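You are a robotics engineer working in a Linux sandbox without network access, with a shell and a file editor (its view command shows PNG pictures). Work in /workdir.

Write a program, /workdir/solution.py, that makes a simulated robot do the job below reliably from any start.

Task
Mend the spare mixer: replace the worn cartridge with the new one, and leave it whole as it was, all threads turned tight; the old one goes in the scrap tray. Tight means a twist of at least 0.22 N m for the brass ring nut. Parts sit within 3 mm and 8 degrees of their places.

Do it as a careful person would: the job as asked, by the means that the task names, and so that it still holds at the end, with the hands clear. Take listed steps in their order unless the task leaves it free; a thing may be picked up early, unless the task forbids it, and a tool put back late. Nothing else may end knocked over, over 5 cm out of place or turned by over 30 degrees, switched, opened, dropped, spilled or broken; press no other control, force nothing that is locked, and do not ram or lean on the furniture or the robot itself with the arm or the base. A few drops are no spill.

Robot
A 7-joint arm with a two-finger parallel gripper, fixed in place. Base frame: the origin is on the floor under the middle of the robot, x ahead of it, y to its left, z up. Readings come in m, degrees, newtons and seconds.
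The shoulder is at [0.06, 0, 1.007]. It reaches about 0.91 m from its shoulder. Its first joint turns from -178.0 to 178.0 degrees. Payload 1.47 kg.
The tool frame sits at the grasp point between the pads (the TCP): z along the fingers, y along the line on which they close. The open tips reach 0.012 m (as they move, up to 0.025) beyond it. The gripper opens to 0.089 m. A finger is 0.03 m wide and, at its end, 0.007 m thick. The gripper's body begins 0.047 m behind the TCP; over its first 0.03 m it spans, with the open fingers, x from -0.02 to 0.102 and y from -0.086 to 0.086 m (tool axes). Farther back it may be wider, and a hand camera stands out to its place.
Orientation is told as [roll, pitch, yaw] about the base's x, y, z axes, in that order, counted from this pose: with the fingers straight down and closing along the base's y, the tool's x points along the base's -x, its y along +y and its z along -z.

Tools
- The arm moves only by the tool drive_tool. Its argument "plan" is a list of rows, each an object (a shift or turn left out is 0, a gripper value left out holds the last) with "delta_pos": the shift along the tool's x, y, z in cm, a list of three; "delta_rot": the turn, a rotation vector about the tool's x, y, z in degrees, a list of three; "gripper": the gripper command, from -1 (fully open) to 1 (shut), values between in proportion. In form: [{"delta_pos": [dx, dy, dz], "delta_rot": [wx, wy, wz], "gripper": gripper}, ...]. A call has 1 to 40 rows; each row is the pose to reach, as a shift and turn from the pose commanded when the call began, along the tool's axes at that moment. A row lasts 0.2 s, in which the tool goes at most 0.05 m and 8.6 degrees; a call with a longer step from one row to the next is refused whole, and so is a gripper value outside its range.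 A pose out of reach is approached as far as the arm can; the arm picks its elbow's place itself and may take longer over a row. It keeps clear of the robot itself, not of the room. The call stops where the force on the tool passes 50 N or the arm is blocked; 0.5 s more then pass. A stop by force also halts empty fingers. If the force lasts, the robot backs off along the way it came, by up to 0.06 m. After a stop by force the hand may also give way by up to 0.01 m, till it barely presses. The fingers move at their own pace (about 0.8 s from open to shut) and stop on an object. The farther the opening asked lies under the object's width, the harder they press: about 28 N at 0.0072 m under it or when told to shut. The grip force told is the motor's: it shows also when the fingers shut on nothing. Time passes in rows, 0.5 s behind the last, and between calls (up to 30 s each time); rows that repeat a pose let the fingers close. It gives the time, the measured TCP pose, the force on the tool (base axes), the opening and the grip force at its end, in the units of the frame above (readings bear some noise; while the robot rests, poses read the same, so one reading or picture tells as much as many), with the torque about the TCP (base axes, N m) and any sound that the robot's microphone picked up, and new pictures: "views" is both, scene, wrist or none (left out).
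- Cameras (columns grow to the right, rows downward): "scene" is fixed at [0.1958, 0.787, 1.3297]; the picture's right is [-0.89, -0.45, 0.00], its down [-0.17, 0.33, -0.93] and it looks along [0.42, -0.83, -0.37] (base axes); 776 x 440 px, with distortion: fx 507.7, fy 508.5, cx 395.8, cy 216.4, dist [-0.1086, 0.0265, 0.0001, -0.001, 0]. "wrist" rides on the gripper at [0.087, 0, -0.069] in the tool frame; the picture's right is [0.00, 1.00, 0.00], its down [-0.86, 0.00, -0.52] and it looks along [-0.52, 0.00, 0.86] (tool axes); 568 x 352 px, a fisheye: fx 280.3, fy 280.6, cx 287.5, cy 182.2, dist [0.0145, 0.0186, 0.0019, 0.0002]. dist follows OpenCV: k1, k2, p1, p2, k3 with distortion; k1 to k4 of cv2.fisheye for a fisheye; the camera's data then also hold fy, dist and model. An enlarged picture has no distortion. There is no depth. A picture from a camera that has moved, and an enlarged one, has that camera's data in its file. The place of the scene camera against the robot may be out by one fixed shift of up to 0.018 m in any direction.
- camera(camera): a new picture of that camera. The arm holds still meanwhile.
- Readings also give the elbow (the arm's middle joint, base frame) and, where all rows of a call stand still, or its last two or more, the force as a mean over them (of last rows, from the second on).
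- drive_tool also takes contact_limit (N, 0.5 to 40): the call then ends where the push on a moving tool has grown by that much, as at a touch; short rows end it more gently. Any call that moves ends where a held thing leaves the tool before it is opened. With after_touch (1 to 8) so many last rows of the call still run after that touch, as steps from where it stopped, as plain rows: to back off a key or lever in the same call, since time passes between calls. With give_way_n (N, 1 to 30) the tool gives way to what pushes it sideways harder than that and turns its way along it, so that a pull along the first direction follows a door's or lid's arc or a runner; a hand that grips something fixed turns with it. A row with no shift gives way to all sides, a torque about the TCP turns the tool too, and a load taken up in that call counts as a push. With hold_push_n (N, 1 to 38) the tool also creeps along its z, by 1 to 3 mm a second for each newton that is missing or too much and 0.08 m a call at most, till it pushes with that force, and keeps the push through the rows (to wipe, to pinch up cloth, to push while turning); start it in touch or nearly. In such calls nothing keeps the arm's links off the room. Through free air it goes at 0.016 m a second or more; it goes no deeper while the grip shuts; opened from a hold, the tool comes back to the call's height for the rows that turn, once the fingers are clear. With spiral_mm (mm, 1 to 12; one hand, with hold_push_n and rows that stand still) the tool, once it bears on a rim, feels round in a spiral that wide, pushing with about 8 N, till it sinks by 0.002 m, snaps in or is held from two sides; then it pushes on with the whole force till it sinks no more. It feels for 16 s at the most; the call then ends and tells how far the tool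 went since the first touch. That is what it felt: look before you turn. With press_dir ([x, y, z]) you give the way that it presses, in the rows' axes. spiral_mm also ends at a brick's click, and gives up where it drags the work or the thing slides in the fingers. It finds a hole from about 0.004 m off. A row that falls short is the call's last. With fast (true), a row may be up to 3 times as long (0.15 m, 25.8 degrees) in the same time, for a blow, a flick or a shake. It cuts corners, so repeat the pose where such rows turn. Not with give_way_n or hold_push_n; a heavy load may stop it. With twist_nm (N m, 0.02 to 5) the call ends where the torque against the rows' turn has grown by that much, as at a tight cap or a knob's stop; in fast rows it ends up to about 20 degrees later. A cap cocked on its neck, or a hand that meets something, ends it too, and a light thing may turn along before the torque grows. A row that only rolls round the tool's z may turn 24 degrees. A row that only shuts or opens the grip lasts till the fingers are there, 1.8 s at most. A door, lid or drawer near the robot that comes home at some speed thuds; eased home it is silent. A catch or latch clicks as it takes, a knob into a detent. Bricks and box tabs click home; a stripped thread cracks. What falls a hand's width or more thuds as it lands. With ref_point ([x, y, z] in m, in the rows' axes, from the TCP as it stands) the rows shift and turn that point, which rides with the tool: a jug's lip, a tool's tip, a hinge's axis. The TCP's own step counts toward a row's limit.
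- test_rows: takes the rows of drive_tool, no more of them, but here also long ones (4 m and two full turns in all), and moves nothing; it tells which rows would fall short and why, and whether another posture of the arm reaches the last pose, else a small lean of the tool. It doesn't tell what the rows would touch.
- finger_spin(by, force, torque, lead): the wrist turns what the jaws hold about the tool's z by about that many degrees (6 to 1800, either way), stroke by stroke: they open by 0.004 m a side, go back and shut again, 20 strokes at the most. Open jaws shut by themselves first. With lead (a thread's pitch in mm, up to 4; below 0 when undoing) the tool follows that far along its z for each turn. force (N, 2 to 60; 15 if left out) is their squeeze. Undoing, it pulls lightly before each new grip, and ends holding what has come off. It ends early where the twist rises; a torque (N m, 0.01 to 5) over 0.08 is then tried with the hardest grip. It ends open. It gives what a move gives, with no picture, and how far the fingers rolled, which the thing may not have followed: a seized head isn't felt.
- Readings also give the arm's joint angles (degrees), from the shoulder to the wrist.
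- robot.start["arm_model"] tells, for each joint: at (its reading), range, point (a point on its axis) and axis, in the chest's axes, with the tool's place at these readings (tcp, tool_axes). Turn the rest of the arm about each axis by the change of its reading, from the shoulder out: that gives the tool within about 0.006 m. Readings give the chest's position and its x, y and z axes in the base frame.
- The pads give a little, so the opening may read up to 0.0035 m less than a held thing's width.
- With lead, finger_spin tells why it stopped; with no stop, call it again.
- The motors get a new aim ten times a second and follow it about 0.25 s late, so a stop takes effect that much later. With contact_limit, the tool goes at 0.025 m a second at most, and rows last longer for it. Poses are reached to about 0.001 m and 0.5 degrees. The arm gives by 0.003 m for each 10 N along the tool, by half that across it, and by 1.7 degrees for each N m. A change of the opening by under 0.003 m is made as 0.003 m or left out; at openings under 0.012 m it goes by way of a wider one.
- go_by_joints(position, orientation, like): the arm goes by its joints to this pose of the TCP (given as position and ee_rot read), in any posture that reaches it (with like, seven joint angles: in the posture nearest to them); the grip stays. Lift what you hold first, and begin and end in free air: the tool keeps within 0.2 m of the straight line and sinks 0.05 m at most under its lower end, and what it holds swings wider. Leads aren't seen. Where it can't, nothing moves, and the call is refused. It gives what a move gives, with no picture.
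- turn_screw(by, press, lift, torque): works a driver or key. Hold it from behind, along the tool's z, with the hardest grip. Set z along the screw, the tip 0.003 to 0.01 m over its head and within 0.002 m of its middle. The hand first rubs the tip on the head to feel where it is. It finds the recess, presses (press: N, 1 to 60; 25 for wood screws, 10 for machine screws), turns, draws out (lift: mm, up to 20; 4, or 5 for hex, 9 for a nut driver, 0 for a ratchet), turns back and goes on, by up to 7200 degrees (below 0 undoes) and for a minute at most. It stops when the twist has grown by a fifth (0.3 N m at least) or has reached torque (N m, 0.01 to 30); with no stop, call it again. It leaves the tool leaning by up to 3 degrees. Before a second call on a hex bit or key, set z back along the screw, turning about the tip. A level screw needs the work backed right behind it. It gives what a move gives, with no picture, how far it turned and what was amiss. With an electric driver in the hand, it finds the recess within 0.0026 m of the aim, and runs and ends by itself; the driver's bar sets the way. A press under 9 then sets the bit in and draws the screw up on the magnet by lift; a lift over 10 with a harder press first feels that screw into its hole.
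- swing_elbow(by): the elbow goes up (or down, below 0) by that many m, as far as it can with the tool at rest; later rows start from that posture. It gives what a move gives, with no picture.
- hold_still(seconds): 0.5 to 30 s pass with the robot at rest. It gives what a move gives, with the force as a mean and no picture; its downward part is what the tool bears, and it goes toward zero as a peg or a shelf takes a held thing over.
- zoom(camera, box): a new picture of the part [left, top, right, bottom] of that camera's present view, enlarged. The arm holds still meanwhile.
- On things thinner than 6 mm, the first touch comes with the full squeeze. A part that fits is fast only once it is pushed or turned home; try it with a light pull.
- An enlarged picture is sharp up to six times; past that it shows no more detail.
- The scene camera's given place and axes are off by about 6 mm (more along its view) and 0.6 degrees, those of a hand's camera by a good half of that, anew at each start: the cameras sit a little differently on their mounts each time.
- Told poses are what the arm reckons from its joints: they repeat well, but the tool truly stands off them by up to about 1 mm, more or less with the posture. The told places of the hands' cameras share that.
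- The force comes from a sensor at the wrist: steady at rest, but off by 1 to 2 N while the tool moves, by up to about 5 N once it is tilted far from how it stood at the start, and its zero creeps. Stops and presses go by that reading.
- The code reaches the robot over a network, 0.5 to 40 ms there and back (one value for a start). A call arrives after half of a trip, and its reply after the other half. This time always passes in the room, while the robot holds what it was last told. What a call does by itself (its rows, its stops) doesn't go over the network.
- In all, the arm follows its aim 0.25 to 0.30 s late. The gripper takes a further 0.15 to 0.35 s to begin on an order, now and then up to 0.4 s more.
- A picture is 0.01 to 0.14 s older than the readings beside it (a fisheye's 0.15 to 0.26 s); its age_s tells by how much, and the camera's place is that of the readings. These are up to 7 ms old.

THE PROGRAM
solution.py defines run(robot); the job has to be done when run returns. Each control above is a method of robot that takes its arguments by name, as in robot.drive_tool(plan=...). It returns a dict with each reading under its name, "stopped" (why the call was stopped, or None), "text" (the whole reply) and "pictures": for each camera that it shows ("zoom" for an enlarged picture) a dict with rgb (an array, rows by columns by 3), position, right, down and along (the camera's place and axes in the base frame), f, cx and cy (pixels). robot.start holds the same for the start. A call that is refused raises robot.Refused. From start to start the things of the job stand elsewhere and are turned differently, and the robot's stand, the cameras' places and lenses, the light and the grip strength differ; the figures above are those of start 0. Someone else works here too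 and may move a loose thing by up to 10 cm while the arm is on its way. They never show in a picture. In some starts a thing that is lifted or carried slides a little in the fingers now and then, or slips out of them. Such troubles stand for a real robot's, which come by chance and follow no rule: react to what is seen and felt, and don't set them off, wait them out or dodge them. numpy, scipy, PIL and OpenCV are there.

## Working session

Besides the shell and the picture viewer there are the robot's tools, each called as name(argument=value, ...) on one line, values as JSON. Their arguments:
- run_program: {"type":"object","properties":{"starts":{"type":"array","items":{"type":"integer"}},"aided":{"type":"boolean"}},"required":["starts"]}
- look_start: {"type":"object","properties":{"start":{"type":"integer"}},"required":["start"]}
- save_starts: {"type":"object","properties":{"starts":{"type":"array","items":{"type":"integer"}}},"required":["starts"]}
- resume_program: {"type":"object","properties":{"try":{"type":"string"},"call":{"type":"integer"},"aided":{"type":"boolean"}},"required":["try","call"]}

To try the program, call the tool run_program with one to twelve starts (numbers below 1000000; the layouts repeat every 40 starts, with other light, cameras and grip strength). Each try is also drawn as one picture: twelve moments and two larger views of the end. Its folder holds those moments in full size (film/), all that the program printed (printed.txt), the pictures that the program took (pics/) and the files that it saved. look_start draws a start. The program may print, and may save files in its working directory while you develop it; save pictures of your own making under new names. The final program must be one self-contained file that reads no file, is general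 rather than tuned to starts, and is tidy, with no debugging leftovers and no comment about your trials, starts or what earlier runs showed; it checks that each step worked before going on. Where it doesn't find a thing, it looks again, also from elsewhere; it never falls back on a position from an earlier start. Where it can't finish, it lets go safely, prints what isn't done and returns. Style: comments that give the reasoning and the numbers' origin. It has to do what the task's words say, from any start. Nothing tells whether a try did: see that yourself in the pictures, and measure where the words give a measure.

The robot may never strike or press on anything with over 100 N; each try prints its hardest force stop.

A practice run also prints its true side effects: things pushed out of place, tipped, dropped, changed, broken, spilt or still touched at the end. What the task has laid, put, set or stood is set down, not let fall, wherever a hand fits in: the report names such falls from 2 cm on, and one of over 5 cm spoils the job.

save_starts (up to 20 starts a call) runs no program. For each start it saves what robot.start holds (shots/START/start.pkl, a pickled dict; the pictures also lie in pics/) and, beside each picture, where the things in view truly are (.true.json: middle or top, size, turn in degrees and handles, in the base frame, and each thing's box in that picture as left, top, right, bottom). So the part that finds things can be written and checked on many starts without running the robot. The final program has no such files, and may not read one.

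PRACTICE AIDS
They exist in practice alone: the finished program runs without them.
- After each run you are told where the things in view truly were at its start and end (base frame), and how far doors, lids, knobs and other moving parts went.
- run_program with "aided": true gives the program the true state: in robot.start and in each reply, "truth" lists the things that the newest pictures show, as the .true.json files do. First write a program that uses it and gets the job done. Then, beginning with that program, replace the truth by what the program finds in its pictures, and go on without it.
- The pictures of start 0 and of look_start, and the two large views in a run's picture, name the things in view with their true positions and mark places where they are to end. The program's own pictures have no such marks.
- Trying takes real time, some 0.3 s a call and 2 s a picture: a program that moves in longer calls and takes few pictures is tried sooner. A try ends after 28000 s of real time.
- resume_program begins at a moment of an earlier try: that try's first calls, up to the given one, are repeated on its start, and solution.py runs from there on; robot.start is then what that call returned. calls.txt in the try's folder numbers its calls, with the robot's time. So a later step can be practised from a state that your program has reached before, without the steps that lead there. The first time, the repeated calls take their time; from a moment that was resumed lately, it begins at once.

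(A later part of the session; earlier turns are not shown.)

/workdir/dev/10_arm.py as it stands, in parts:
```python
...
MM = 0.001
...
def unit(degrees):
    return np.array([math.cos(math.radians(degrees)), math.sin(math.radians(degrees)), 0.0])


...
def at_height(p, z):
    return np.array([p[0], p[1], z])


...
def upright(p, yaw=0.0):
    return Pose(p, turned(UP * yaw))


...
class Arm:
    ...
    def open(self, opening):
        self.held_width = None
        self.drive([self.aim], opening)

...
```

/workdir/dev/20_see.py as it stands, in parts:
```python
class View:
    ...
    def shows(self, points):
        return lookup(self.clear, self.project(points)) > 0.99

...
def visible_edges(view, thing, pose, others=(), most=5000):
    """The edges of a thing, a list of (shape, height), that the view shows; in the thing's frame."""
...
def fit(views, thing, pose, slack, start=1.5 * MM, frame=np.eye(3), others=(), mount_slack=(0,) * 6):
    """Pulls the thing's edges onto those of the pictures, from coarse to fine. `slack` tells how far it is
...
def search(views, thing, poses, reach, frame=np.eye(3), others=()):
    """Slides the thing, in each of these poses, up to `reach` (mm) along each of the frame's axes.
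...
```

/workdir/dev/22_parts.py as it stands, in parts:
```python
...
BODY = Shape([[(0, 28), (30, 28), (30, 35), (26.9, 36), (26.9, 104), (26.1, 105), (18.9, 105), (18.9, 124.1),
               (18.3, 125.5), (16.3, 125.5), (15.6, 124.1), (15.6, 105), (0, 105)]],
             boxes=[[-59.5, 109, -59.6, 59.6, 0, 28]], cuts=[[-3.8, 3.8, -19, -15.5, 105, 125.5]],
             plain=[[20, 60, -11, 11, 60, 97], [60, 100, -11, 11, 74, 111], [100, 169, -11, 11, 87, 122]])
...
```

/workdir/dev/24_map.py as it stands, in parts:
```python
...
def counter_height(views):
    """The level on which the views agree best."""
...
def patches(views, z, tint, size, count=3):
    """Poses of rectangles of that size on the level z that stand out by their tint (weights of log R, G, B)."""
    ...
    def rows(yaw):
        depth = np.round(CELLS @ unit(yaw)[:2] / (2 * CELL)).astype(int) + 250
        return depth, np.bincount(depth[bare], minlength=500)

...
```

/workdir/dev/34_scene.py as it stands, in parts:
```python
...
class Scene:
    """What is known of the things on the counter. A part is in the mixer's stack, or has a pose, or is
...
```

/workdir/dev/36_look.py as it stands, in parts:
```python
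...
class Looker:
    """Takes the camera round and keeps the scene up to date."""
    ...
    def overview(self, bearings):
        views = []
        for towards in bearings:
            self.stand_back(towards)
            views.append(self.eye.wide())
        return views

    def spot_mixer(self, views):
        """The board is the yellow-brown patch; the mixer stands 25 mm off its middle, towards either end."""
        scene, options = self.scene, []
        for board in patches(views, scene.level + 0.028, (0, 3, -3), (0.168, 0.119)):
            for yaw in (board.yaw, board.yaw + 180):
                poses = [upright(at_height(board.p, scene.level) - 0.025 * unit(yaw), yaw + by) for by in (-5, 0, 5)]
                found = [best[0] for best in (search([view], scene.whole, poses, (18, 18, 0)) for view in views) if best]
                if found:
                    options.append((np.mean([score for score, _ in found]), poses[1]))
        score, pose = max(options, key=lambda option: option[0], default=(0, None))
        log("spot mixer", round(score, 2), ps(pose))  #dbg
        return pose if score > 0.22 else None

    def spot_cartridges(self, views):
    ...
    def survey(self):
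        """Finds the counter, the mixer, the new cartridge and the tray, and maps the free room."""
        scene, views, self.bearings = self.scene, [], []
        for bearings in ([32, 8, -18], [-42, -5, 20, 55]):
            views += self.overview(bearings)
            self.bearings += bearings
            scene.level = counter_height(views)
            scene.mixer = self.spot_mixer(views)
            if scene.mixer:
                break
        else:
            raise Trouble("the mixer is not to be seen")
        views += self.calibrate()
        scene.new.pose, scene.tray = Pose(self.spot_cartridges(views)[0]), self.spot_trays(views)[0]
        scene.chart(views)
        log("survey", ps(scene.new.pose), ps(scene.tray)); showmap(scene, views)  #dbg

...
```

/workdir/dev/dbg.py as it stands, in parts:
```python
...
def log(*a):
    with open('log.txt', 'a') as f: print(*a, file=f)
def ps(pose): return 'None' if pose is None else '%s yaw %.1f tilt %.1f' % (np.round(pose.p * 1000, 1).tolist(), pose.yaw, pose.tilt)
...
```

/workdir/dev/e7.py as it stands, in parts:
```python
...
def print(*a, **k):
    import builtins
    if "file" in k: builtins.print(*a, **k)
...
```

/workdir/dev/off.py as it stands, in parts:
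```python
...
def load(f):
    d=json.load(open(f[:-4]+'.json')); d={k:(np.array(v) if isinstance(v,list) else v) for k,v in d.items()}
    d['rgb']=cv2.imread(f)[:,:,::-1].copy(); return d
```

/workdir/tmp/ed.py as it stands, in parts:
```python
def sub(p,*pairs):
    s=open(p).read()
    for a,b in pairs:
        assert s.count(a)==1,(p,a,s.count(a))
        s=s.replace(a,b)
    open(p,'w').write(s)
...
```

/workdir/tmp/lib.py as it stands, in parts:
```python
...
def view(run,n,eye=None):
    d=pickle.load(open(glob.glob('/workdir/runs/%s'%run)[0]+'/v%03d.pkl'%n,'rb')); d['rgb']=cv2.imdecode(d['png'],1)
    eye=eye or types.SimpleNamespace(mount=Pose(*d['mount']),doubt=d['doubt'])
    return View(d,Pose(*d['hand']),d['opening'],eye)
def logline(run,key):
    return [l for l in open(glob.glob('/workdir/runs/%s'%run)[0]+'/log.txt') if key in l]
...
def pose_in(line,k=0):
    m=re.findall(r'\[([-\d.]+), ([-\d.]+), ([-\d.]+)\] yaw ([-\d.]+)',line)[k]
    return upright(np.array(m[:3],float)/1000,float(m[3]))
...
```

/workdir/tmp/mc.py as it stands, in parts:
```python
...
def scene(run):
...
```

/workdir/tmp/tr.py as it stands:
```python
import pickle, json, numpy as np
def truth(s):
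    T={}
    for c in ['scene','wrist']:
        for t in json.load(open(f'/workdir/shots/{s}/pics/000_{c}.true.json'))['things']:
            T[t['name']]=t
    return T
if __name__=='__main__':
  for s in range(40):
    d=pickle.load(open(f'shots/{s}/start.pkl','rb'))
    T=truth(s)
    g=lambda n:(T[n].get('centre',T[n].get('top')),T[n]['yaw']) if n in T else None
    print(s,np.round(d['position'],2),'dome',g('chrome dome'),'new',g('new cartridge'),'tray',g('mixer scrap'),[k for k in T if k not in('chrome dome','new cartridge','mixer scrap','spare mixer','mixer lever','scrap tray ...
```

```bash
cd /workdir && cat > tmp/spot_data.py <<'E'
from lib import *
import time
S.log=lambda *a: None
out={}
seen=set()
runs=sorted(os.listdir('runs'),reverse=True)
for run in runs:
    st=int(run.split('start')[1])
    if st in seen or not os.path.exists('runs/%s/v003.pkl'%run) or int(run[:3])<29: continue
    try:
        true=pose_in(logline(run,'touched')[0])
    except Exception:
        if st!=124: continue
        true=upright(np.array([0.642,-0.107,0.871]),-82)
    seen.add(st)
    vs=[view(run,n) for n in (1,2,3)]
    t=time.time()
    lv=counter_height(vs); sc=Scene(); rows=[]
    for k,b in enumerate(patches(vs,lv+0.028,(0,3,-3),(0.168,0.119),3)):
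        for yaw in (b.yaw,b.yaw+180):
            poses = [upright(at_height(b.p, lv) - 0.025 * unit(yaw), yaw + by) for by in (-5, 0, 5)]
            r=[search([v], sc.whole, poses, (18, 18, 0)) for v in vs]
            f=[fit([v],sc.whole,x[0][1],(5,5,8,0,0,4),1.5*MM)[1] if x else 0 for x,v in zip(r,vs)]
            ok=np.linalg.norm((poses[1].p-true.p)[:2])<0.03 and abs((yaw-true.yaw+180)%360-180)<20
            rows.append((k,ok,[float(x[0][0]) if x else 0 for x in r],[len(visible_edges(v,sc.whole,poses[1])[0]) for v in vs],f,poses[1].p))
    out[st]=(lv-true.p[2],true.p,rows)
    print(run,round((lv-true.p[2])*1000,1),round(time.time()-t,1),flush=True)
pickle.dump(out,open('tmp/spot.pkl','wb'))
E
python tmp/spot_data.py 2>&1 | tr '\n' ';'
```

```text
050_start130 2.4 6.2;050_start129 11.2 5.7;050_start128 4.8 6.0;050_start127 7.9 4.8;050_start126 2.0 4.7;050_start125 2.0 5.4;050_start124 0.0 5.1;050_start123 -1.5 5.4;050_start122 -3.8 5.6;050_start121 -0.7 5.0;049_start119 -1.3 4.6;049_start118 4.2 4.9;049_start116 -0.5 4.5;049_start105 7.8 4.5;048_start107 -3.4 4.9;044_start120 2.3 5.5;043_start111 11.7 5.4;042_start115 2.4 5.1;041_start117 2.2 5.4;041_start114 8.8 4.2;041_start113 4.7 5.6;041_start112 5.4 5.4;040_start109 11.1 5.3;040_start108 -4.2 5.1;040_start106 4.8 5.8;040_start104 5.1 5.0;039_start110 2.1 5.9;039_start103 -6.8 4.7;039_start102 -4.3 5.3;039_start101 5.2 6.0;038_start87 5.8 4.4;038_start86 8.1 4.9;038_start84 -3.0 5.5;038_start83 -3.9 5.3;038_start100 -4.4 4.7;033_start92 -4.0 5.1;033_start91 7.9 6.1;033_start90 -0.4 4.8;033_start89 8.1 4.6;033_start88 7.7 5.9;033_start85 2.1 5.2;033_start82 -1.4 5.3;033_start80 8.1 5.4;032_start58 1.9 5.7;032_start41 -3.9 5.5;
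```

```bash
cd /workdir && cat > tmp/spot_eval.py <<'E'
import pickle,numpy as np
D=pickle.load(open('tmp/spot.pkl','rb'))
def old(r): 
    s=[a for a,n in zip(r[2],r[3]) if a]; return np.mean(s) if s else 0
def w(n): return np.minimum(np.array(n)/1400,1)
M={'old':old,'sum':lambda r:(np.array(r[2])*w(r[3])).sum(),'sum-':lambda r:((np.array(r[2])-0.1)*w(r[3])).sum(),
 'fit':lambda r:(np.array(r[4])*w(r[3])).sum(),'fit-':lambda r:((np.array(r[4])-0.1)*w(r[3])).sum(),
 'wm':lambda r:(np.array(r[2])*w(r[3])).sum()/(w(r[3]).sum()+0.5),'fwm':lambda r:(np.array(r[4])*w(r[3])).sum()/(w(r[3]).sum()+0.5)}
for name,f in M.items():
    T=[];Fl=[];Fo=[]
    for st,(dl,p,rows) in D.items():
        t=[r for r in rows if r[1]]
        if not t: print('none',st); continue
        k=t[0][0]
        T.append(f(t[0])); Fl.append(max(f(r) for r in rows if r[0]==k and not r[1])); Fo.append(max(f(r) for r in rows if r[0]!=k))
    T,Fl,Fo=map(np.array,(T,Fl,Fo))
    print(name,'true min',np.sort(T)[:4].round(2),'med',np.median(T).round(2),'other max',np.sort(Fo)[-4:].round(2),'ratio other',np.sort(Fo/T)[-4:].round(2),'ratio flip',np.sort(Fl/T)[-4:].round(2))
print([ [r[0] for r in rows if r[1]] for _,_,rows in D.values()])
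P=np.array([p for _,p,_ in D.values()]); print(P.min(0),P.max(0))
E
python tmp/spot_eval.py
```

```text
old true min [0.28 0.29 0.31 0.33] med 0.39 other max [0.32 0.33 0.34 0.35] ratio other [0.81 0.84 0.89 1.14] ratio flip [0.45 0.48 0.61 0.63]
sum true min [0.8  0.83 0.84 0.87] med 1.1 other max [0.29 0.3  0.3  0.38] ratio other [0.29 0.3  0.33 0.38] ratio flip [0.45 0.53 0.55 0.56]
sum- true min [0.54 0.57 0.6  0.64] med 0.81 other max [0.14 0.15 0.15 0.19] ratio other [0.19 0.21 0.22 0.23] ratio flip [0.3  0.31 0.35 0.36]
fit true min [1.1  1.19 1.25 1.26] med 1.58 other max [0.45 0.45 0.46 0.6 ] ratio other [0.31 0.33 0.34 0.39] ratio flip [0.55 0.55 0.56 0.58]
fit- true min [0.92 0.97 0.99 1.01] med 1.28 other max [0.25 0.26 0.29 0.31] ratio other [0.21 0.23 0.23 0.25] ratio flip [0.44 0.44 0.45 0.45]
wm true min [0.24 0.25 0.27 0.28] med 0.33 other max [0.17 0.17 0.18 0.2 ] ratio other [0.53 0.53 0.58 0.68] ratio flip [0.45 0.46 0.59 0.6 ]
fwm true min [0.38 0.39 0.4  0.41] med 0.47 other max [0.21 0.22 0.23 0.23] ratio other [0.46 0.48 0.53 0.53] ratio flip [0.55 0.56 0.57 0.59]
[[0], [0], [0], [0], [0], [0], [0], [0], [0], [0], [0], [0], [0], [0], [0], [0], [0], [0], [0], [0], [0], [0], [0], [0], [0], [0], [0], [0], [0], [0], [0], [0], [0], [0], [0], [0], [0], [0], [0], [0], [0], [0], [0], [0], [0]]
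[ 0.4982 -0.1524  0.865 ] [0.6894 0.345  0.871 ]
```

```bash
cd /workdir && cat tmp/ed.py mk.sh && cat > tmp/p.py <<'E'
from ed import *
sub('dev/36_look.py',
('''        """The board is the yellow-brown patch; the mixer stands 25 mm off its middle, towards either end."""
''','''        """The board is a yellow-brown patch; the mixer stands 25 mm off its middle, towards either end.
        Any place gives a share of about 0.1 by chance, and a few edges at a picture's rim can give much more, so
        each view adds what it has over 0.1, as far as it shows the place: over 0.5 for the mixer, else under 0.2."""
'''),
('''                found = [best[0] for best in (search([view], scene.whole, poses, (18, 18, 0)) for view in views) if best]
                if found:
                    options.append((np.mean([score for score, _ in found]), poses[1]))
''','''                options.append((sum((score - 0.1) * view.shows(poses[1].out(BODY.bulk)).mean() for view in views
                                    for score, _ in search([view], scene.whole, poses, (18, 18, 0))[:1]), poses[1]))
'''),
('''        return pose if score > 0.22 else None
''','''        return pose if score > 0.28 else None
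'''),
('''            views += self.overview(bearings)
            self.bearings += bearings
''','''            bearings = [towards + (0, -12, 12)[scene.retries % 3] for towards in bearings]  # a new try, new views
            views += self.overview(bearings)
            self.bearings += bearings
'''),
('''        log("spot mixer", round(score, 2), ps(pose))  #dbg''','''        log("spot mixer", round(score, 2), ps(pose), np.round(sorted(o[0] for o in options), 2))  #dbg'''))
E
python tmp/p.py && ./mk.sh && cat > tmp/spot_chk.py <<'E'
from lib import *
seen=set()
for run in sorted(os.listdir('runs'),reverse=True):
    st=int(run.split('start')[1])
    if st in seen or not os.path.exists('runs/%s/v003.pkl'%run) or int(run[:3])<29: continue
    seen.add(st)
    vs=[view(run,n) for n in (1,2,3)]
    L=types.SimpleNamespace(scene=Scene()); L.scene.level=counter_height(vs)
    print(st,end=' '); Looker.spot_mixer(L,vs)
E
python tmp/spot_chk.py; grep -h -A3 -B6 "find mixer" runs/0[345]*/log.txt | head -40
```

```text
def sub(p,*pairs):
    s=open(p).read()
    for a,b in pairs:
        assert s.count(a)==1,(p,a,s.count(a))
        s=s.replace(a,b)
    open(p,'w').write(s)
def between(p,a,b):
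    s=open(p).read(); return s[s.index(a):s.index(b,s.index(a))]
#!/bin/bash
# mk.sh [EXPERIMENT] : library + job + debug + experiment -> solution.py
cd /workdir; cat dev/[1-4][0-9]_*.py dev/dbg.py "$@" > solution.py; python -m pyflakes solution.py 2>/dev/null | head; python -m py_compile solution.py
130 spot mixer 0.64 [501.7, -70.4, 868.0] yaw -80.0 tilt 0.0 [-0.14 -0.06  0.    0.04  0.12  0.64]
129 spot mixer 0.85 [618.6, -51.3, 877.0] yaw -115.0 tilt 0.0 [-0.14 -0.12  0.05  0.08  0.15  0.85]
128 spot mixer 0.67 [598.5, 7.1, 871.0] yaw -75.0 tilt 0.0 [-0.16 -0.12 -0.07 -0.03  0.14  0.67]
127 spot mixer 0.64 [502.5, -4.3, 874.0] yaw -60.0 tilt 0.0 [-0.    0.02  0.06  0.08  0.12  0.64]
126 spot mixer 0.79 [553.6, -38.5, 868.0] yaw -110.0 tilt 0.0 [0.05 0.06 0.1  0.11 0.2  0.79]
125 spot mixer 0.84 [583.5, 13.1, 868.0] yaw -75.0 tilt 0.0 [-0.12 -0.03  0.02  0.04  0.12  0.84]
124 spot mixer 0.55 [636.7, -82.4, 871.0] yaw -80.0 tilt 0.0 [0.   0.07 0.1  0.21 0.23 0.55]
123 spot mixer 0.82 [596.5, -109.3, 865.0] yaw -120.0 tilt 0.0 [-0.02  0.05  0.07  0.08  0.12  0.82]
122 spot mixer 0.92 [566.8, 19.9, 862.0] yaw -85.0 tilt 0.0 [-0.16 -0.12 -0.01  0.08  0.15  0.92]
121 spot mixer 0.88 [676.5, 61.1, 865.0] yaw -75.0 tilt 0.0 [-0.15 -0.13 -0.06 -0.02  0.09  0.88]
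119 spot mixer 0.7 [656.5, 58.1, 865.0] yaw -105.0 tilt 0.0 [0.02 0.08 0.11 0.16 0.22 0.7 ]
118 spot mixer 0.7 [617.0, 20.0, 871.0] yaw -90.0 tilt 0.0 [-0.16 -0.13 -0.03 -0.02  0.11  0.7 ]
116 spot mixer 0.76 [622.5, 70.1, 865.0] yaw -75.0 tilt 0.0 [0.06 0.11 0.11 0.11 0.15 0.76]
105 spot mixer 0.7 [550.6, -32.5, 874.0] yaw -110.0 tilt 0.0 [0.07 0.09 0.1  0.15 0.15 0.7 ]
107 spot mixer 0.68 [501.3, 341.6, 862.0] yaw -25.0 tilt 0.0 [-0.08  0.01  0.05  0.05  0.11  0.68]
120 spot mixer 1.02 [670.5, 96.3, 868.0] yaw -145.0 tilt 0.0 [0.   0.02 0.05 0.06 0.2  1.02]
111 spot mixer 0.72 [591.1, -147.8, 877.0] yaw -130.0 tilt 0.0 [0.04 0.07 0.09 0.09 0.12 0.72]
115 spot mixer 0.85 [675.3, -88.4, 868.0] yaw -100.0 tilt 0.0 [-0.    0.01  0.05  0.07  0.14  0.85]
117 spot mixer 0.74 [590.0, -7.0, 868.0] yaw -90.0 tilt 0.0 [-0.1  -0.06 -0.05 -0.03  0.09  0.74]
114 spot mixer 0.81 [624.3, -91.4, 874.0] yaw -100.0 tilt 0.0 [0.06 0.09 0.13 0.15 0.23 0.81]
113 spot mixer 0.62 [683.8, -46.1, 871.0] yaw -85.0 tilt 0.0 [-0.17 -0.13 -0.05  0.02  0.12  0.62]
112 spot mixer 0.8 [548.8, 100.9, 871.0] yaw -85.0 tilt 0.0 [-0.06 -0.03  0.06  0.08  0.24  0.8 ]
109 spot mixer 0.75 [604.5, 16.1, 877.0] yaw -75.0 tilt 0.0 [-0.19 -0.16  0.02  0.04  0.14  0.75]
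108 spot mixer 0.75 [578.8, 16.9, 862.0] yaw -85.0 tilt 0.0 [0.01 0.02 0.1  0.11 0.16 0.75]
106 spot mixer 0.73 [620.5, -94.3, 871.0] yaw -120.0 tilt 0.0 [0.01 0.03 0.05 0.1  0.16 0.73]
104 spot mixer 0.68 [592.5, -22.9, 871.0] yaw -75.0 tilt 0.0 [0.08 0.13 0.14 0.15 0.19 0.68]
110 spot mixer 0.64 [502.5, -109.9, 868.0] yaw -75.0 tilt 0.0 [-0.15 -0.13 -0.08  0.05  0.17  0.64]
103 spot mixer 0.77 [540.7, 22.6, 859.0] yaw -80.0 tilt 0.0 [0.06 0.08 0.09 0.15 0.19 0.77]
102 spot mixer 0.95 [604.5, 31.1, 862.0] yaw -75.0 tilt 0.0 [0.02 0.03 0.04 0.08 0.08 0.95]
101 spot mixer 0.72 [643.6, 24.5, 871.0] yaw -110.0 tilt 0.0 [-0.15 -0.14 -0.12 -0.04  0.06  0.72]
87 spot mixer 0.56 [502.5, -7.3, 871.0] yaw -60.0 tilt 0.0 [0.03 0.04 0.05 0.05 0.14 0.56]
86 spot mixer 0.68 [553.6, -32.5, 874.0] yaw -110.0 tilt 0.0 [-0.04 -0.04 -0.02  0.09  0.09  0.68]
84 spot mixer 0.87 [642.7, -85.4, 862.0] yaw -80.0 tilt 0.0 [-0.14 -0.09 -0.05  0.01  0.26  0.87]
83 spot mixer 0.91 [602.5, -106.3, 862.0] yaw -120.0 tilt 0.0 [-0.04 -0.01  0.05  0.06  0.06  0.91]
100 spot mixer 0.53 [667.5, -91.9, 862.0] yaw -75.0 tilt 0.0 [0.06 0.06 0.09 0.18 0.23 0.53]
92 spot mixer 0.8 [680.5, 52.7, 862.0] yaw -120.0 tilt 0.0 [-0.15 -0.11  0.12  0.13  0.15  0.8 ]
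91 spot mixer 0.72 [592.7, -35.3, 874.0] yaw -135.0 tilt 0.0 [-0.17 -0.15 -0.03  0.06  0.07  0.72]
90 spot mixer 0.68 [504.7, -73.4, 865.0] yaw -80.0 tilt 0.0 [-0.14 -0.07  0.02  0.03  0.13  0.68]
89 spot mixer 1.03 [615.6, -51.3, 874.0] yaw -115.0 tilt 0.0 [0.06 0.08 0.1  0.1  0.14 1.03]
88 spot mixer 0.87 [601.5, 4.1, 874.0] yaw -75.0 tilt 0.0 [-0.15 -0.1  -0.07 -0.02  0.12  0.87]
85 spot mixer 0.76 [586.5, 16.1, 868.0] yaw -75.0 tilt 0.0 [-0.15 -0.05 -0.04 -0.02  0.13  0.76]
82 spot mixer 0.99 [569.8, 25.9, 865.0] yaw -85.0 tilt 0.0 [-0.05 -0.01  0.07  0.13  0.27  0.99]
80 spot mixer 0.97 [670.5, 93.3, 874.0] yaw -145.0 tilt 0.0 [-0.05 -0.02  0.01  0.02  0.24  0.97]
58 spot mixer 0.74 [675.6, -129.3, 868.0] yaw -115.0 tilt 0.0 [-0.04 -0.03  0.1   0.12  0.21  0.74]
41 spot mixer 0.84 [676.5, 64.1, 862.0] yaw -75.0 tilt 0.0 [-0.16 -0.14 -0.06 -0.01  0.04  0.84]
61 spot mixer 0.72 [640.6, 24.5, 871.0] yaw -110.0 tilt 0.0 [-0.15 -0.13  0.12  0.13  0.14  0.72]
54 spot mixer 0.72 [687.2, -48.9, 874.0] yaw -140.0 tilt 0.0 [-0.15 -0.12 -0.07 -0.06  0.12  0.72]
```

```bash
cd /workdir && cat dev/10_arm.py
```

```text
import itertools
import math

import cv2
import numpy as np
from scipy.spatial import cKDTree
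from scipy.spatial.transform import Rotation

MM = 0.001
UP = np.array([0.0, 0.0, 1.0])
FULL_OPEN = 0.089
SHOULDER = np.array([0.06, 0.0, 1.007])


class Trouble(Exception):
    """A step did not work out."""


class Dropped(Trouble):
    """What the fingers held has left them."""


def unit(degrees):
    return np.array([math.cos(math.radians(degrees)), math.sin(math.radians(degrees)), 0.0])


def normed(v):
    return v / (np.linalg.norm(v) + 1e-12)


def heading(v):
    return math.degrees(math.atan2(v[1], v[0]))


def wrap(degrees, period=360.0):
    return (degrees + period / 2) % period - period / 2


def turned(vector):
    return Rotation.from_rotvec(vector, degrees=True).as_matrix()


def turn_of(matrix):
    return Rotation.from_matrix(matrix).as_rotvec(degrees=True)


def at_height(p, z):
    return np.array([p[0], p[1], z])


class Pose:
    """A frame: its origin p and its axes, the columns of R."""

    def __init__(self, p, R=np.eye(3)):
        self.p, self.R = np.array(p, float), np.array(R, float)

    def __matmul__(self, other):
        return Pose(self.out(other.p), self.R @ other.R)

    def inverse(self):
        return Pose(-self.p @ self.R, self.R.T)

    def out(self, points):
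        return np.asarray(points) @ self.R.T + self.p

    def into(self, points):
        return (np.asarray(points) - self.p) @ self.R

    def shifted(self, by):
        return Pose(self.p + by, self.R)

    def swung(self, pivot, by):
        return Pose(pivot, turned(by)) @ self.shifted(-pivot)

    @property
    def yaw(self):
        return heading(self.R[:, 0])

    @property
    def tilt(self):
        return math.degrees(math.acos(np.clip(self.R[2, 2], -1, 1)))


def upright(p, yaw=0.0):
    return Pose(p, turned(UP * yaw))


FINGERS_DOWN = np.diag([-1.0, 1.0, -1.0])


def hand_pose(p, yaw, lean=(0.0, 0.0, 0.0)):
    """Fingers down, turned by yaw (the camera is on the side opposite to yaw), then leaned."""
    return Pose(p, turned(lean) @ turned(UP * yaw) @ FINGERS_DOWN)


def yaw_and_lean(pose):
    lean = normed(np.cross(-UP, pose.R[:, 2])) * (180 - pose.tilt)
    return heading((turned(-lean) @ pose.R @ FINGERS_DOWN)[:, 0]), lean


def finger_reach(opening):
    """How far the tips stand beyond the TCP; the fingers swing on an arc."""
    return float(np.interp(opening, [0.0, 0.03, 0.053, 0.07, FULL_OPEN], [0.0242, 0.0245, 0.0223, 0.0185, 0.012]))


def bearing(p):
    return heading(np.asarray(p) - SHOULDER)


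def wrist_angle(p, yaw):
    """How far the last joint stands from the middle of its range."""
    return wrap(yaw - bearing(p) + 180)


def wrist_strain(hand):
    return abs(wrist_angle(hand.p, yaw_and_lean(hand)[0]))


def leaned_out(p, degrees):
    """The turn that swings the finger tips away from the robot."""
    return np.cross(-UP, unit(bearing(p))) * degrees


def stretch(hand):
    """From the shoulder to the wrist, which by the arm's model is 0.247 m behind the TCP and 0.076 m off its axis."""
    x, y, z = hand.into(SHOULDER)
    return math.hypot(math.hypot(x, y) - 0.076, z + 0.247)


def reaches(hand):
    """The straight arm spans 0.649 m; 3 mm are kept in hand."""
    return stretch(hand) < 0.646


def within_reach(hand):
    """The same place, with the hand leaned out as far as it takes to get there."""
    for degrees in range(0, 60, 2):
        leaned = Pose(hand.p, turned(leaned_out(hand.p, degrees)) @ hand.R)
        if reaches(leaned):
            return leaned
    raise Trouble("a place is out of reach")


class Arm:
    """Moves in base coordinates. The robot takes steps from its last aim, so that aim is kept here."""

    def __init__(self, robot):
        self.robot = robot
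        self.reading = robot.start
        self.aim = self.pose
        self.held_width = None

    @property
    def pose(self):
        turn = Rotation.from_euler("xyz", self.reading["ee_rot"], degrees=True).as_matrix()
        return Pose(self.reading["position"], turn @ FINGERS_DOWN)

    @property
    def opening(self):
        return self.reading["opening"]

    def note(self, reading):
        self.reading = reading
        if self.held_width and ("left the tool" in (reading["stopped"] or "") or self.opening < self.held_width / 2):
            self.held_width, self.aim = None, self.pose
            raise Dropped("it left the fingers")

    def drive(self, poses, opening=None, **options):
        rows = []
        for pose in poses:
            step = self.aim.inverse() @ pose
            rows.append({"delta_pos": (step.p * 100).tolist(), "delta_rot": turn_of(step.R).tolist()})
        if opening is not None:
            rows[0]["gripper"] = float(np.clip(1 - 2 * opening / FULL_OPEN, -1, 1))
        self.note(self.robot.drive_tool(plan=rows, **options))
        self.aim = poses[-1]
        return self.reading["stopped"]

    @staticmethod
    def line(start, goal, step):
        """Rows from start to goal; the hand turns the way that keeps the last joint off its ends."""
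        (yaw0, lean0), (yaw1, lean1) = yaw_and_lean(start), yaw_and_lean(goal)
        sweep = wrist_angle(goal.p, yaw1) - wrist_angle(start.p, yaw0) + wrap(bearing(goal.p) - bearing(start.p))
        count = max(1, math.ceil(np.linalg.norm(goal.p - start.p) / step),
                    math.ceil((abs(sweep) + np.linalg.norm(lean1 - lean0)) / 8))
        return [hand_pose(start.p + (goal.p - start.p) * s, yaw0 + sweep * s, lean0 + (lean1 - lean0) * s)
                for s in np.arange(1, count + 1) / count]

    def move(self, *goals, opening=None, step=0.04):
        """Straight lines through free air; each corner is repeated, so that it is not cut."""
        poses = []
        for start, goal in zip((self.aim, *goals), goals):
            poses += self.line(start, goal, step) + [goal]
        for first in range(0, len(poses), 40):
            stopped = self.drive(poses[first:first + 40], opening)
            if stopped and "left the tool" in stopped:  # What the tips only pressed on had counted as held.
                self.aim = self.pose
                return self.move(*goals, opening=opening, step=step)
            if stopped or np.linalg.norm(self.pose.p - self.aim.p) > 12 * MM:
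                self.aim = self.pose
                log(self.reading["text"])  #dbg
                raise Trouble("the arm did not get through (%s)" % (stopped or "out of reach"))

    def swing(self, goal):
        """A free move that also puts the elbow up, clear of the counter. If no way is found, it goes straight."""
        angles = Rotation.from_matrix(goal.R @ FINGERS_DOWN).as_euler("xyz", degrees=True)
        like = [bearing(goal.p), 0, 0, 80, 0, 80, -wrist_angle(goal.p, yaw_and_lean(goal)[0])]
        try:
            self.note(self.robot.go_by_joints(position=goal.p.tolist(), orientation=angles.tolist(), like=like))
        except self.robot.Refused:
            log("swing refused")  #dbg
            self.move(goal)
        self.aim = self.pose
        if np.linalg.norm(self.aim.p - goal.p) > 12 * MM:
            raise Trouble("the arm did not get through (%s)" % self.reading["stopped"])

    @property
    def wound_up(self):
        """Whether the elbow has drifted so far round that the first joint may run into its end."""
        return abs(self.reading["joint angles"][0] - bearing(self.pose.p)) > 65

    def settle(self, goal):
        """The joints stick by up to 0.7 mm, but alike on a like approach: so come again, aiming off by the miss."""
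        run_up = 4 * MM * (unit(bearing(goal.p) + 90) + UP * 0.5)
        aim = goal
        self.move(aim.shifted(run_up))
        for gain in (1.0, 0.6, 0.6, 0.6, 0.6):
            self.drive([aim.shifted(run_up), aim.shifted(run_up), aim, aim])
            miss, askew = goal.p - self.pose.p, turn_of(goal.R @ self.pose.R.T)
            if np.linalg.norm(miss[:2]) < 0.3 * MM and abs(miss[2]) < MM and np.linalg.norm(askew) < 0.5:
                break
            aim = Pose(aim.p + miss * gain, turned(askew * gain) @ aim.R)
        log("  settle", np.round(miss * 1000, 1), np.round(askew, 1))  #dbg

    def feel(self, way, limit=3.0, step=0.004):
        """Goes along `way`, or until it is held back by `limit` newtons. Tells whether it was."""
        start = self.aim
        count = min(40, math.ceil(np.linalg.norm(way) / step))
        stopped = self.drive([start.shifted(way * (i + 1) / count) for i in range(count)], contact_limit=limit)
        if stopped:
            self.aim = start.shifted(way * ((self.pose.p - start.p) @ way) / (way @ way))
        return bool(stopped)

    def push(self, force, rows=8, **options):
        self.drive([self.aim] * rows, hold_push_n=force, press_dir=(-UP @ self.aim.R).tolist(), **options)
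        self.aim = self.pose

    def rest(self):
        self.note(self.robot.hold_still(seconds=0.6))

    def rise(self, by, step=0.03):
        self.move(within_reach(self.aim.shifted(UP * by)), step=step)

    def open(self, opening):
        self.held_width = None
        self.drive([self.aim], opening)

    def shut_on(self, width):
        """The pads' give may take 3.5 mm off the opening, and a cartridge's rib may add 3 mm."""
        self.drive([self.aim], 0.0)
        if abs(self.opening - width) > 4.5 * MM:
            raise Trouble("the fingers shut to %.0f mm, not on %.0f mm" % (self.opening / MM, width / MM))
        self.held_width = width

    def roll(self, by, pitch=0.0, step=20.0, **options):
        """Turns about the vertical, anticlockwise from above, along a thread of that pitch."""
        start = self.aim
        count = max(1, math.ceil(abs(by) / step))

        def along(angle):
            return Pose(start.p + UP * pitch * angle / 360, turned(UP * angle) @ start.R)

        stopped = self.drive([along(by * (i + 1) / count) for i in range(count)], **options)
        if stopped:
            by = by / 2 + wrap(self.pose.yaw - start.yaw - by / 2)
            self.aim = along(by)
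        return by, stopped
```

```bash
cd /workdir && cat dev/34_scene.py; cat tmp/ev.sh; for i in 121 122 123 125 126 127 128 129 130; do echo == $i; grep -E "TROUBLE|twists|home|pushed to|crossing|wound" runs/050_start$i/log.txt | cut -c1-150; done
```

```text
ANY_TURN = range(0, 360, 20)
# Which way is up in a lever on its side. At rest its handle slopes down by 9 degrees; if raised, it rolls to that.
ON_ITS_SIDE = (99, -99, 85, -85, 70, -70, 55, -55)
GAP, TIGHT_GAP = 18 * MM, 10 * MM  # The fingers open by this much more than what they are to pass.


def hand_boxes(width, opening, load=None):
    """The half of the hand with y >= 0, while its fingers go from `opening` to `width`: four boxes for the finger
    and its links, which spread upwards, two for the body, one for the camera, and one round the points of a load."""
    inner, outer, tip = width / 2 / MM, opening / 2 / MM, finger_reach(width) / MM
    boxes = np.reshape([[-15, 15, inner, outer + 9, tip - 10, tip], [-15, 15, inner, outer + 15, tip - 36, tip - 10],
                        [-15, 15, inner, outer + 32, tip - 55, tip - 36], [-15, 15, inner, min(outer + 51, 88), -90, tip - 55],
                        [-23, 32, -53, 53, -78, -47], [-57, 50, -58, 58, -300, -78], [30, 107, -16, 16, -130, -57]],
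                       (-1, 3, 2)) * MM
    if load is None:
        return boxes
    load = np.concatenate([load, load * [1, -1, 1]])
    return np.concatenate([boxes, [np.c_[load.min(0), load.max(0)]]])


def corners_of(boxes):
    half = np.concatenate([np.array(np.meshgrid(*box)).reshape(3, -1).T for box in boxes])
    return np.concatenate([half, half * [1, -1, 1]])


def clearance(hand, boxes, points):
    """The distance from the hand's boxes to the nearest of the points, up to 50 mm; below 0 where one is inside."""
    local = hand.R.T @ (points - hand.p).T
    local[1] = abs(local[1])
    low, high = boxes.T[..., None]
    local = local[:, None, ((local > low.min(1) - 0.05) & (local < high.max(1) + 0.05)).all(0)]
    beyond = np.maximum(low - local, local - high)
    return (np.linalg.norm(np.maximum(beyond, 0), axis=0) + np.minimum(beyond.max(0), 0)).min(initial=0.05)


def up_in_part(tilt, towards):
    """The vertical in the frame of a tilted part."""
    return unit(towards) * math.sin(math.radians(tilt)) + UP * math.cos(math.radians(tilt))


class Part:
    """A part of the mixer; lengths are given in mm over its foot.
    width, tips, turns: the usual grip from above: its width, where the finger tips end, and its turns.
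    seat: the height of its foot on the mixer. Put on loosely it stands `proud` of that; over `play` it has not gone in.
    pinches, for taking it as it lies: (x, z, width, line, how far the tips go past that point); the fingers close
    along the part's x, y or z, or on any line across its round wall."""

    def __init__(self, name, shape, top, width, tips, turns, seat, proud, play, pinches):
        self.name, self.shape, self.turns, self.pinches = name, shape, turns, pinches
        self.top, self.width, self.tips = top * MM, width * MM, tips * MM
        self.seat, self.proud, self.play = seat * MM, proud * MM, play * MM
        self.round = turns is ANY_TURN
        self.thing = [(shape, 0.0)]
        self.middle = (shape.bulk.min(0) + shape.bulk.max(0)) / 2
        self.pose = self.last_place = None
        self.corners = []  # where no grip got at it
        self.home = True

    @property
    def foot(self):
        """The height of its foot while it is on the mixer."""
        return self.seat + (0 if self.home else self.proud)

    def grip(self, turn, pitch=0.0):
        """The hand in the part's frame. A pitched hand sits higher, as a corner of its tips dips."""
        axes = turned(UP * turn) @ turned([0, pitch, 0]) @ FINGERS_DOWN
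        tips = UP * (self.tips + 15 * MM * abs(math.sin(math.radians(pitch))))
        return Pose(tips - axes[:, 2] * finger_reach(self.width), axes)

    def resting(self, up):
        """Its pose with that direction up, its middle over the origin and its lowest point at height 0."""
        turn = turned(normed(np.cross(up, UP) + [1e-9, 0, 0]) * math.degrees(math.acos(np.clip(up[2], -1, 1))))
        return Pose(at_height(-turn @ self.middle, -(self.shape.bulk @ up).min()), turn)

    def holds(self, pose, floor):
        """All the ways to take it as it lies at `pose`, as (hand, width). The hand can lean about the line on
        which the fingers close, by 30 degrees towards its camera's side and 60 away from it."""
        axis, own = pose.R[:, 2], pose.out(self.shape.bulk)
        lines = {name: [line] for name, line in zip("xyz", pose.R.T)}
        lines["round"] = np.cross(axis, [UP] if abs(axis[2]) < 0.98 else [unit(turn) for turn in range(0, 180, 20)])
        for x, z, width, name, depth in self.pinches:
            boxes = hand_boxes(width * MM, width * MM + TIGHT_GAP)
            corners, point = corners_of(boxes), pose.out([x * MM, 0, z * MM])
            for line in [side * normed(line) for line in lines[name] for side in (1, -1) if abs(normed(line)[2]) < 0.6]:
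                sideways = normed(np.cross(UP, line))
                beyond = own[abs((own - point) @ line) > (width / 2 + 4) * MM]
                for pitch, offset in itertools.product(range(-30, 61, 15), (0, -7, 7) if name == "z" else (0,)):
                    axes = np.c_[sideways, line, np.cross(sideways, line)] @ turned([0, pitch, 0])
                    hand = Pose(point + axes @ [offset * MM, 0, depth * MM - finger_reach(width * MM)], axes)
                    lift = max(floor + 2.5 * MM - hand.out(corners)[:, 2].min(), 0)
                    hand = hand.shifted(UP * lift)
                    if lift < 6 * MM and clearance(hand, boxes[4:], own) > 5 * MM and clearance(hand, boxes, beyond) > 1.4 * MM:
                        yield hand, width * MM

    def best_rest(self, grip, width):
        """The most nearly upright pose in which that grip can set it down, and the tilt at which it comes to lie.
        The flat lever falls upright by itself from a tilt of under 59 degrees. A finger may be under its handle
        then, but would tip it over from under its hub."""
        corners = grip.out(corners_of(hand_boxes(width, width + GAP)))
        for tilt in (0, 25, 35, 45, 90, 180) if self.shape is LEVER else (0, 90, 180):
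            rolls = self.shape is LEVER and tilt == 90
            ways = np.array(ON_ITS_SIDE if rolls else range(0, 360, 10))
            ups = np.array([up_in_part(tilt, towards) for towards in ways]).T
            foot, slope = (self.shape.bulk @ ups).min(0), abs(grip.R[:, 1] @ ups)
            fine = ((corners @ ups).min(0) > foot + 2 * MM) & (self.top / 2 * ups[2] < foot + 35 * MM)
            fine &= (slope < 0.35) | (width < 7 * MM)
            if fine.any():
                worth = abs(ways) if rolls else -grip.R[:, 2] @ ups - 2 * slope
                return self.resting(ups[:, np.where(fine, worth, -9).argmax()]), tilt * (tilt > 45)
        return None, 180


class Scene:
    """What is known of the things on the counter. A part is in the mixer's stack, or has a pose, or is
    in the hand, or is missing."""

    def __init__(self):
        self.lever = Part("lever", LEVER, 26, 42, 3.5, (0, 180, 25, -25, 155, -155), 154, 1.2, 7,
                          [(0, z, 42, line, 8) for z in (1, 6, 13) for line in ("y", "round")] + [(0, 13, 26, "z", 8)]
                          + [(x, 20, width, line, 7) for x in (40, 65) for width, line in ((14, "y"), (6, "z"))])
        self.dome = Part("dome", DOME, 47, 54, 5, ANY_TURN, 105, 1.5, 15,
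                         [(0, z, 54, "round", 9) for z in (8, 19, 30)] + [(0, 23, 47, "z", 8)])
        self.nut = Part("ring nut", NUT, 30, 46, 5, ANY_TURN, 113, 4.8, 8,
                        [(0, z, 46, "round", 9) for z in (7, 15, 23)] + [(0, 15, 30, "z", 8)])
        self.worn, self.new = (Part(name + " cartridge", CARTRIDGE, 64, 8.8, 45.5, (0, 90, 180, 270), 105, 0, 14,
                                    [(0, z, 30, "round", 8) for z in (3, 12, 22, 31)]
                                    + [(0, 61, 10, "round", 6), (0, 32, 64, "z", 8)])
                               for name in ("worn", "new"))
        self.parts = [self.lever, self.dome, self.nut, self.worn, self.new]
        self.stack = [self.worn, self.nut, self.dome, self.lever]
        self.level = self.mixer = self.tray = None
        self.bare = self.inland = None
        self.clutter = np.zeros((0, 3))
        self.retries = 0  # of the step at hand
        self.chance = np.random.default_rng(0)

    @property
    def whole(self):
        """The mixer with what sits on it; the dome hides the nut."""
        hidden_nut = self.nut if self.dome in self.stack else None
        return [(BODY, 0.0)] + [(part.shape, part.foot) for part in self.stack if part is not hidden_nut]

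    @property
    def mixer_top(self):
        return max([125.5 * MM] + [part.seat + part.top for part in self.stack])

    def seat(self, part):
        return self.mixer @ Pose(UP * part.seat)

    def solids(self, but=()):
        """The known things as (shape, pose), but for those named."""
        things = [(part.shape, self.seat(part) if part in self.stack else part.pose)
                  for part in self.parts if part not in but]
        things += [(shape, pose) for shape, pose in ((BODY, self.mixer), (TRAY, self.tray)) if shape not in but]
        return [(shape, pose) for shape, pose in things if pose is not None]

    def bulk(self, but=()):
        return np.concatenate([np.zeros((0, 3))] + [pose.out(shape.bulk) for shape, pose in self.solids(but)])

    def floor_under(self, point):
        """The point below it on the board, in the tray or on the counter."""
        on_board = BODY.solid(self.mixer.into(at_height(point, self.level + 0.01))[None])[0]
        return at_height(point, self.level + (0.028 if on_board else 0.004 if self.in_tray(point) else 0))

    def off_axis(self, point):
        return np.linalg.norm((point - self.mixer.p)[:2])

    def in_tray(self, point):
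        return abs(self.tray.into(point)[:2]).max() < 0.035

    def overlap(self, part, pose):
        """How much of the part would be inside other things; it is shrunk by a fifth, as it may well touch them."""
        own = pose.out(0.8 * part.shape.bulk + 0.2 * UP * part.top / 2)
        inside = sum(shape.solid(place.into(own)).mean() for shape, place in self.solids([part]))
        return inside + (own[:, 2].min() < self.level - MM)

    def room(self, hand, boxes, known):
        """The hand's distance from the known things and from the rest, whose outline is 10 mm less sure."""
        return min(clearance(hand, boxes, known), clearance(hand, boxes, self.clutter) - 0.01)

    def merit(self, hand, boxes, known):
        """How good a hand pose is: clear of the known things above all, then of the rest, with an easy wrist and
        an arm that is not folded up. On a retry chance has a say, so that a way that failed is not the only one to be tried."""
        strain = wrist_strain(hand)
        return (3 * min(clearance(hand, boxes, known), 0.02) + min(clearance(hand, boxes, self.clutter), 0.04)
                - strain * 0.00004 - max(strain - 135, 0) * 0.002 - 0.4 * max(0.38 - stretch(hand), 0)
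                + self.chance.random() * 0.005 * self.retries)

    def chart(self, views):
        """Maps the bare counter, how far each place is from the counter's edge, and what else stands there."""
        bare = bare_counter(views, self.level, self.mixer.out([0.025, 0, 0]))
        if not bare.any():
            raise Trouble("no bare counter is to be seen")
        self.inland = inland(bare)
        self.bare = bare & (self.inland > 0)
        taken = cv2.morphologyEx(((self.inland > 0.01) & ~self.bare).astype(np.uint8), cv2.MORPH_OPEN, disc(9 * MM))
        cells = CELLS[::4, ::4][taken[::4, ::4] > 0]
        cells = cells[cKDTree(self.bulk()[:, :2]).query(cells)[0] > 0.04]
        # Their height is not known: they count as tall as a kettle.
        self.clutter = np.concatenate([np.c_[cells, np.full(len(cells), self.level + up)]
                                       for up in np.linspace(0.02, 0.235, 7)])

    def usual_grip(self, part, pose):
        """The grip from above that suits the part where it stands at `pose`, and on its seat. None if there is none."""
        boxes, options = hand_boxes(part.width, part.width + GAP), []
        on_mixer = part in self.stack
        known = self.bulk([BODY] + self.stack if on_mixer else [part])
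        poses = [pose] if on_mixer or part is self.worn else [pose, self.seat(part)]
        for turn in part.turns:
            for pitch in (0, 8, -8, 16, -16, 24, -24):
                grip = part.grip(turn, pitch)
                hands = [place @ grip for place in poses]
                if all(reaches(hand.shifted(UP * 0.03)) for hand in hands):
                    if on_mixer or self.room(hands[0], boxes, known) > 0.004 and max(map(wrist_strain, hands)) < 160:
                        merit = self.merit(hands[0], boxes, known) + sum(self.merit(h, boxes, known[:0]) for h in hands[1:])
                        options.append((merit - 0.002 * abs(pitch) - 0.03 * (turn % 90 > 0 and not part.round), grip))
                    break
        return max(options, key=lambda option: option[0], default=(0, None))[1]

    def way_in(self, hand, boxes, known, held=None):
        """How far back along its fingers the hand has to start, so that from there the way up is free: under the
        spout that is far. Returns that length and the poses on the way, or None. `held`, a part and its pose,
        has to come out the same way."""
        def free(by):
            return (clearance(hand.shifted(by), boxes, known) > 1.5 * MM
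                    and not (held and by[2] > 0.01 and self.overlap(held[0], held[1].shifted(by)) > overlap))

        back, overlap = -hand.R[:, 2], held and self.overlap(*held) + 0.01
        for length in (0, 0.03, 0.06, 0.09, 0.12):
            if not all(free(back * length + UP * up) for up in (0, 0.012)):
                break
            if length and all(free(back * length + UP * up) for up in (0.04, 0.07, 0.1)):
                return length, [hand, hand.shifted(back * length)]
        return None, None

    def ways_to_shift(self, part, pose):
        """The ways to pick up a part that lies at `pose`, as (worth, grip, width, way in, rest), the best first.
        Turning it towards upright counts most, as long as the hand has room for that."""
        known, ways = self.bulk([part]), []
        for hand, width in part.holds(pose, max(self.level, pose.out(part.shape.bulk)[:, 2].min())):
            if not (reaches(hand) and reaches(hand.shifted(UP * 0.03)) and wrist_strain(hand) < 150):
                continue
            boxes, grip = hand_boxes(width, width + TIGHT_GAP), pose.inverse() @ hand
            length, path = self.way_in(hand, boxes, known, (part, pose))
            rest, tilt = part.best_rest(grip, width) if length else (None, 180)
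            if rest:
                worth = min(self.merit(step, boxes, known) for step in path) - 0.0001 * (180 - hand.tilt) - 0.2 * length
                # Gripped far from its centre, a part swings round between the pads.
                worth -= 0.8 * np.linalg.norm(grip.out([0, 0, finger_reach(width) - 0.01]) - UP * part.top / 2)
                if min(self.room(step, boxes, known) for step in path) > 1.5 * MM:
                    worth += 0.002 * (180 - tilt)
                ways.append((worth, grip, width, length, rest))
        return sorted(ways, key=lambda way: -way[0])

    def pushing_hand(self, part, push):
        """The shut hand that can push the part that way, and its way in; or None."""
        pose, known, boxes, options = part.pose, self.bulk([part]), hand_boxes(0, 0), []
        own, corners = pose.out(part.shape.bulk), corners_of(boxes)
        for point, up, yaw, pitch in itertools.product(pose.out([UP * part.top / 2, part.middle]), (0.004, 0.032),
                                                       range(0, 360, 30), (-30, 0, 30, 55)):
            axes = turned(UP * yaw) @ FINGERS_DOWN @ turned([0, pitch, 0])
            hand = Pose(point - axes[:, 2] * finger_reach(0), axes)
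            hand = hand.shifted(UP * (own[:, 2].min() + up - hand.out(corners)[:, 2].min()))
            if clearance(hand, boxes, own) < -3 * MM and wrist_strain(hand) < 150:
                while clearance(hand, boxes, own) < 3 * MM:
                    hand = hand.shifted(-normed(push) * 3 * MM)
                if all(reaches(step) and self.room(step, boxes, known) > 2 * MM for step in (hand, hand.shifted(push / 2), hand.shifted(push))):
                    options.append((self.merit(hand, boxes, known) - 0.0001 * abs(pitch) - 0.3 * up, hand))
        for _, hand in sorted(options, key=lambda option: -option[0]):
            length = self.way_in(hand, boxes, np.r_[known, own])[0]
            if length:
                return hand, length
        return None

    def way_to_push(self, part):
        """For a part that no grip gets at: the push that brings it to where one does, or else most into the open,
        and not back to where it lay before. Returns (hand, way in, push), or None."""
        pose, known, ways = part.pose, self.bulk([part]), []
        centre = pose.out(UP * part.top / 2)
        part.corners.append(centre)
        in_the_way = cKDTree(np.r_[known[known[:, 2] > centre[2] - 0.01], self.clutter][:, :2])
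        for push in [unit(towards) * length for towards in range(0, 360, 20) for length in (0.02, 0.04, 0.06)]:
            place = centre + push
            if max(self.overlap(part, pose.shifted(push * s)) for s in (0.3, 0.6, 1)) < self.overlap(part, pose) + 0.01:
                found = self.pushing_hand(part, push)
                if found:
                    worth = (min(in_the_way.query(place[:2])[0], 0.1) + 2 * min(self.inland[cell_of(place)], 0.08)
                             + 2 * min(cKDTree(part.corners).query(place)[0], 0.02)
                             + 0.01 * min(len(self.ways_to_shift(part, pose.shifted(push))), 8))
                    ways.append((worth, *found, push))
        return max(ways, key=lambda way: way[0])[1:] if ways else None

    def parking(self, part, grip, width, rest):
        """A pose for the part on bare counter: near the mixer, far from the edge, with room for the hand
        now and, to look at it and fetch it, later. None if there is no such place."""
        known, boxes = self.bulk([part]), hand_boxes(width, width + GAP)
        places = CELLS[::7, ::7].reshape(-1, 2)
        nearest_known, nearest_clutter = (cKDTree(np.r_[points[:, :2], [[9, 9]]]) for points in (known, self.clutter))
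        to_known, to_clutter = nearest_known.query(places)[0], nearest_clutter.query(places)[0]
        space = np.minimum(cv2.distanceTransform(self.bare.astype(np.uint8), cv2.DIST_L2, 5)[cell_of(places)] * CELL, to_known)
        far = np.linalg.norm(places - SHOULDER[:2], axis=-1)
        worth = (2 * np.minimum(self.inland[cell_of(places)], 0.14) + 2 * np.minimum(space, 0.085) + np.minimum(to_clutter, 0.13)
                 - 0.5 * np.linalg.norm(places - self.mixer.p[:2], axis=-1) - 2 * np.maximum(far - 0.6, 0))
        usable = (space > 0.045) & (far > 0.36) & (far < 0.66)
        options = []
        for index in np.flatnonzero(usable)[np.argsort(-worth[usable])]:
            for yaw in range(0, 360, 30):
                pose = upright(at_height(places[index], self.level), yaw) @ rest
                hand, own = pose @ grip, pose.out(part.shape.bulk)[:, :2]
                if reaches(hand.shifted(UP * 0.04)) and wrist_strain(hand) < 135 and self.bare[cell_of(own)].mean() > 0.9:
                    apart = min(nearest_known.query(own)[0].min(), 0.04)
                    if apart > 0.015 and self.room(hand, boxes, known) > 0.018 and (pose.tilt > 5 or self.usual_grip(part, pose)):
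                        options.append((worth[index] + 2 * self.merit(hand, boxes, known) + 2 * apart, pose))
            if len(options) > 40:
                break
        if rest.tilt > 50:  # It is to be taken again, for the next quarter turn.
            options = [(merit + 2 * max([way[0] for way in self.ways_to_shift(part, pose)], default=0), pose)
                       for merit, pose in sorted(options, key=lambda option: -option[0])[:20]]
        return max(options, key=lambda option: option[0], default=(0, None))[1]
#!/bin/bash
# ev.sh RUNDIR : compact events
grep -v "^    match\|settle\|crossing\|^[a-z_ ]*: \|seems\|stroke\|lifted\|see mixer\|^chest\|^joints" /workdir/runs/$1/log.txt | sed -E 's/ F \[.*\] o / o /; s/ t [0-9.]+ / /; s/stopped in row [0-9]+: *//' | cut -c1-170
== 121
wound up [-104.7, -42.1, 49.5, 89.9, 34.5, 115.9, 133.0]
home new cartridge -0.9
twists [0.14, 0.11, 0.16, 0.29, 0.4, 0.59]
home ring nut -0.4
home dome -0.0
home lever 0.2
== 122
home new cartridge -0.6
twists [0.28, 0.16, 0.33, 0.24, 0.31, 0.39, 0.52]
home ring nut -0.2
home dome 0.3
home lever 0.4
== 123
wound up [90.2, -33.6, -41.0, 85.5, -24.3, 118.9, -138.0]
home new cartridge -0.8
twists [0.05, 0.13, 0.23, 0.23, 0.41, 0.52, 0.5]
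home ring nut -0.6
home dome -0.1
home lever 0.0
== 125
home new cartridge -0.9
twists [0.29, 0.19, 0.46, 0.45, 0.66]
home ring nut -0.6
home dome -0.0
home lever 0.0
== 126
home new cartridge -0.8
twists [0.14, -0.11, 0.28, 0.28, 0.41, 0.5]
home ring nut -0.5
home dome -0.1
home lever -0.1
== 127
home new cartridge -0.9
twists [0.02, 0.23, 0.34, 0.25, 0.47, 0.54]
home ring nut -0.5
   pushed to 10.3 t 437.5 [505.2, -2.8, 1008.5] F [0.3, 0.1, -0.3] M [0.0, 0.06, 0.0] o 0.0535 27.5   J [0, -6, 0, 117, 1, 69, 0]
home dome -0.0
home lever 0.1
== 128
home new cartridge -0.8
twists [0.17, 0.31, 0.46, 0.59]
home ring nut -0.7
home dome 0.1
   pushed to 1.2 t 560.9 [600.6, -0.4, 1048.6] F [-4.8, 1.0, 2.9] M [0.14, -0.04, 0.02] o 0.0416 27.6   J [8, 12, -10, 88, 2, 80, 76]
home lever 0.1
== 129
home new cartridge -0.5
   pushed to 4.8 t 338.6 [616.2, -56.4, 1011.4] F [-5.1, 0.1, 5.2] M [0.12, 0.2, -0.02] o 0.0452 27.5   J [-2, 16, -4, 89, 1, 74, 29]
twists [0.21, 0.29, 0.11, 0.25, 0.29, 0.5, 0.57]
home ring nut -0.1
home dome 0.3
home lever 0.3
== 130
home new cartridge -0.9
twists [0.39, 0.5, 0.63]
home ring nut -0.6
home dome -0.0
   pushed to 1.2 t 534.0 [503.3, -75.5, 1047.7] F [-1.8, 0.5, 5.8] M [0.04, 0.21, 0.0] o 0.0417 27.5   J [-4, -6, -5, 110, -1, 75, 72]
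home lever 0.0
```

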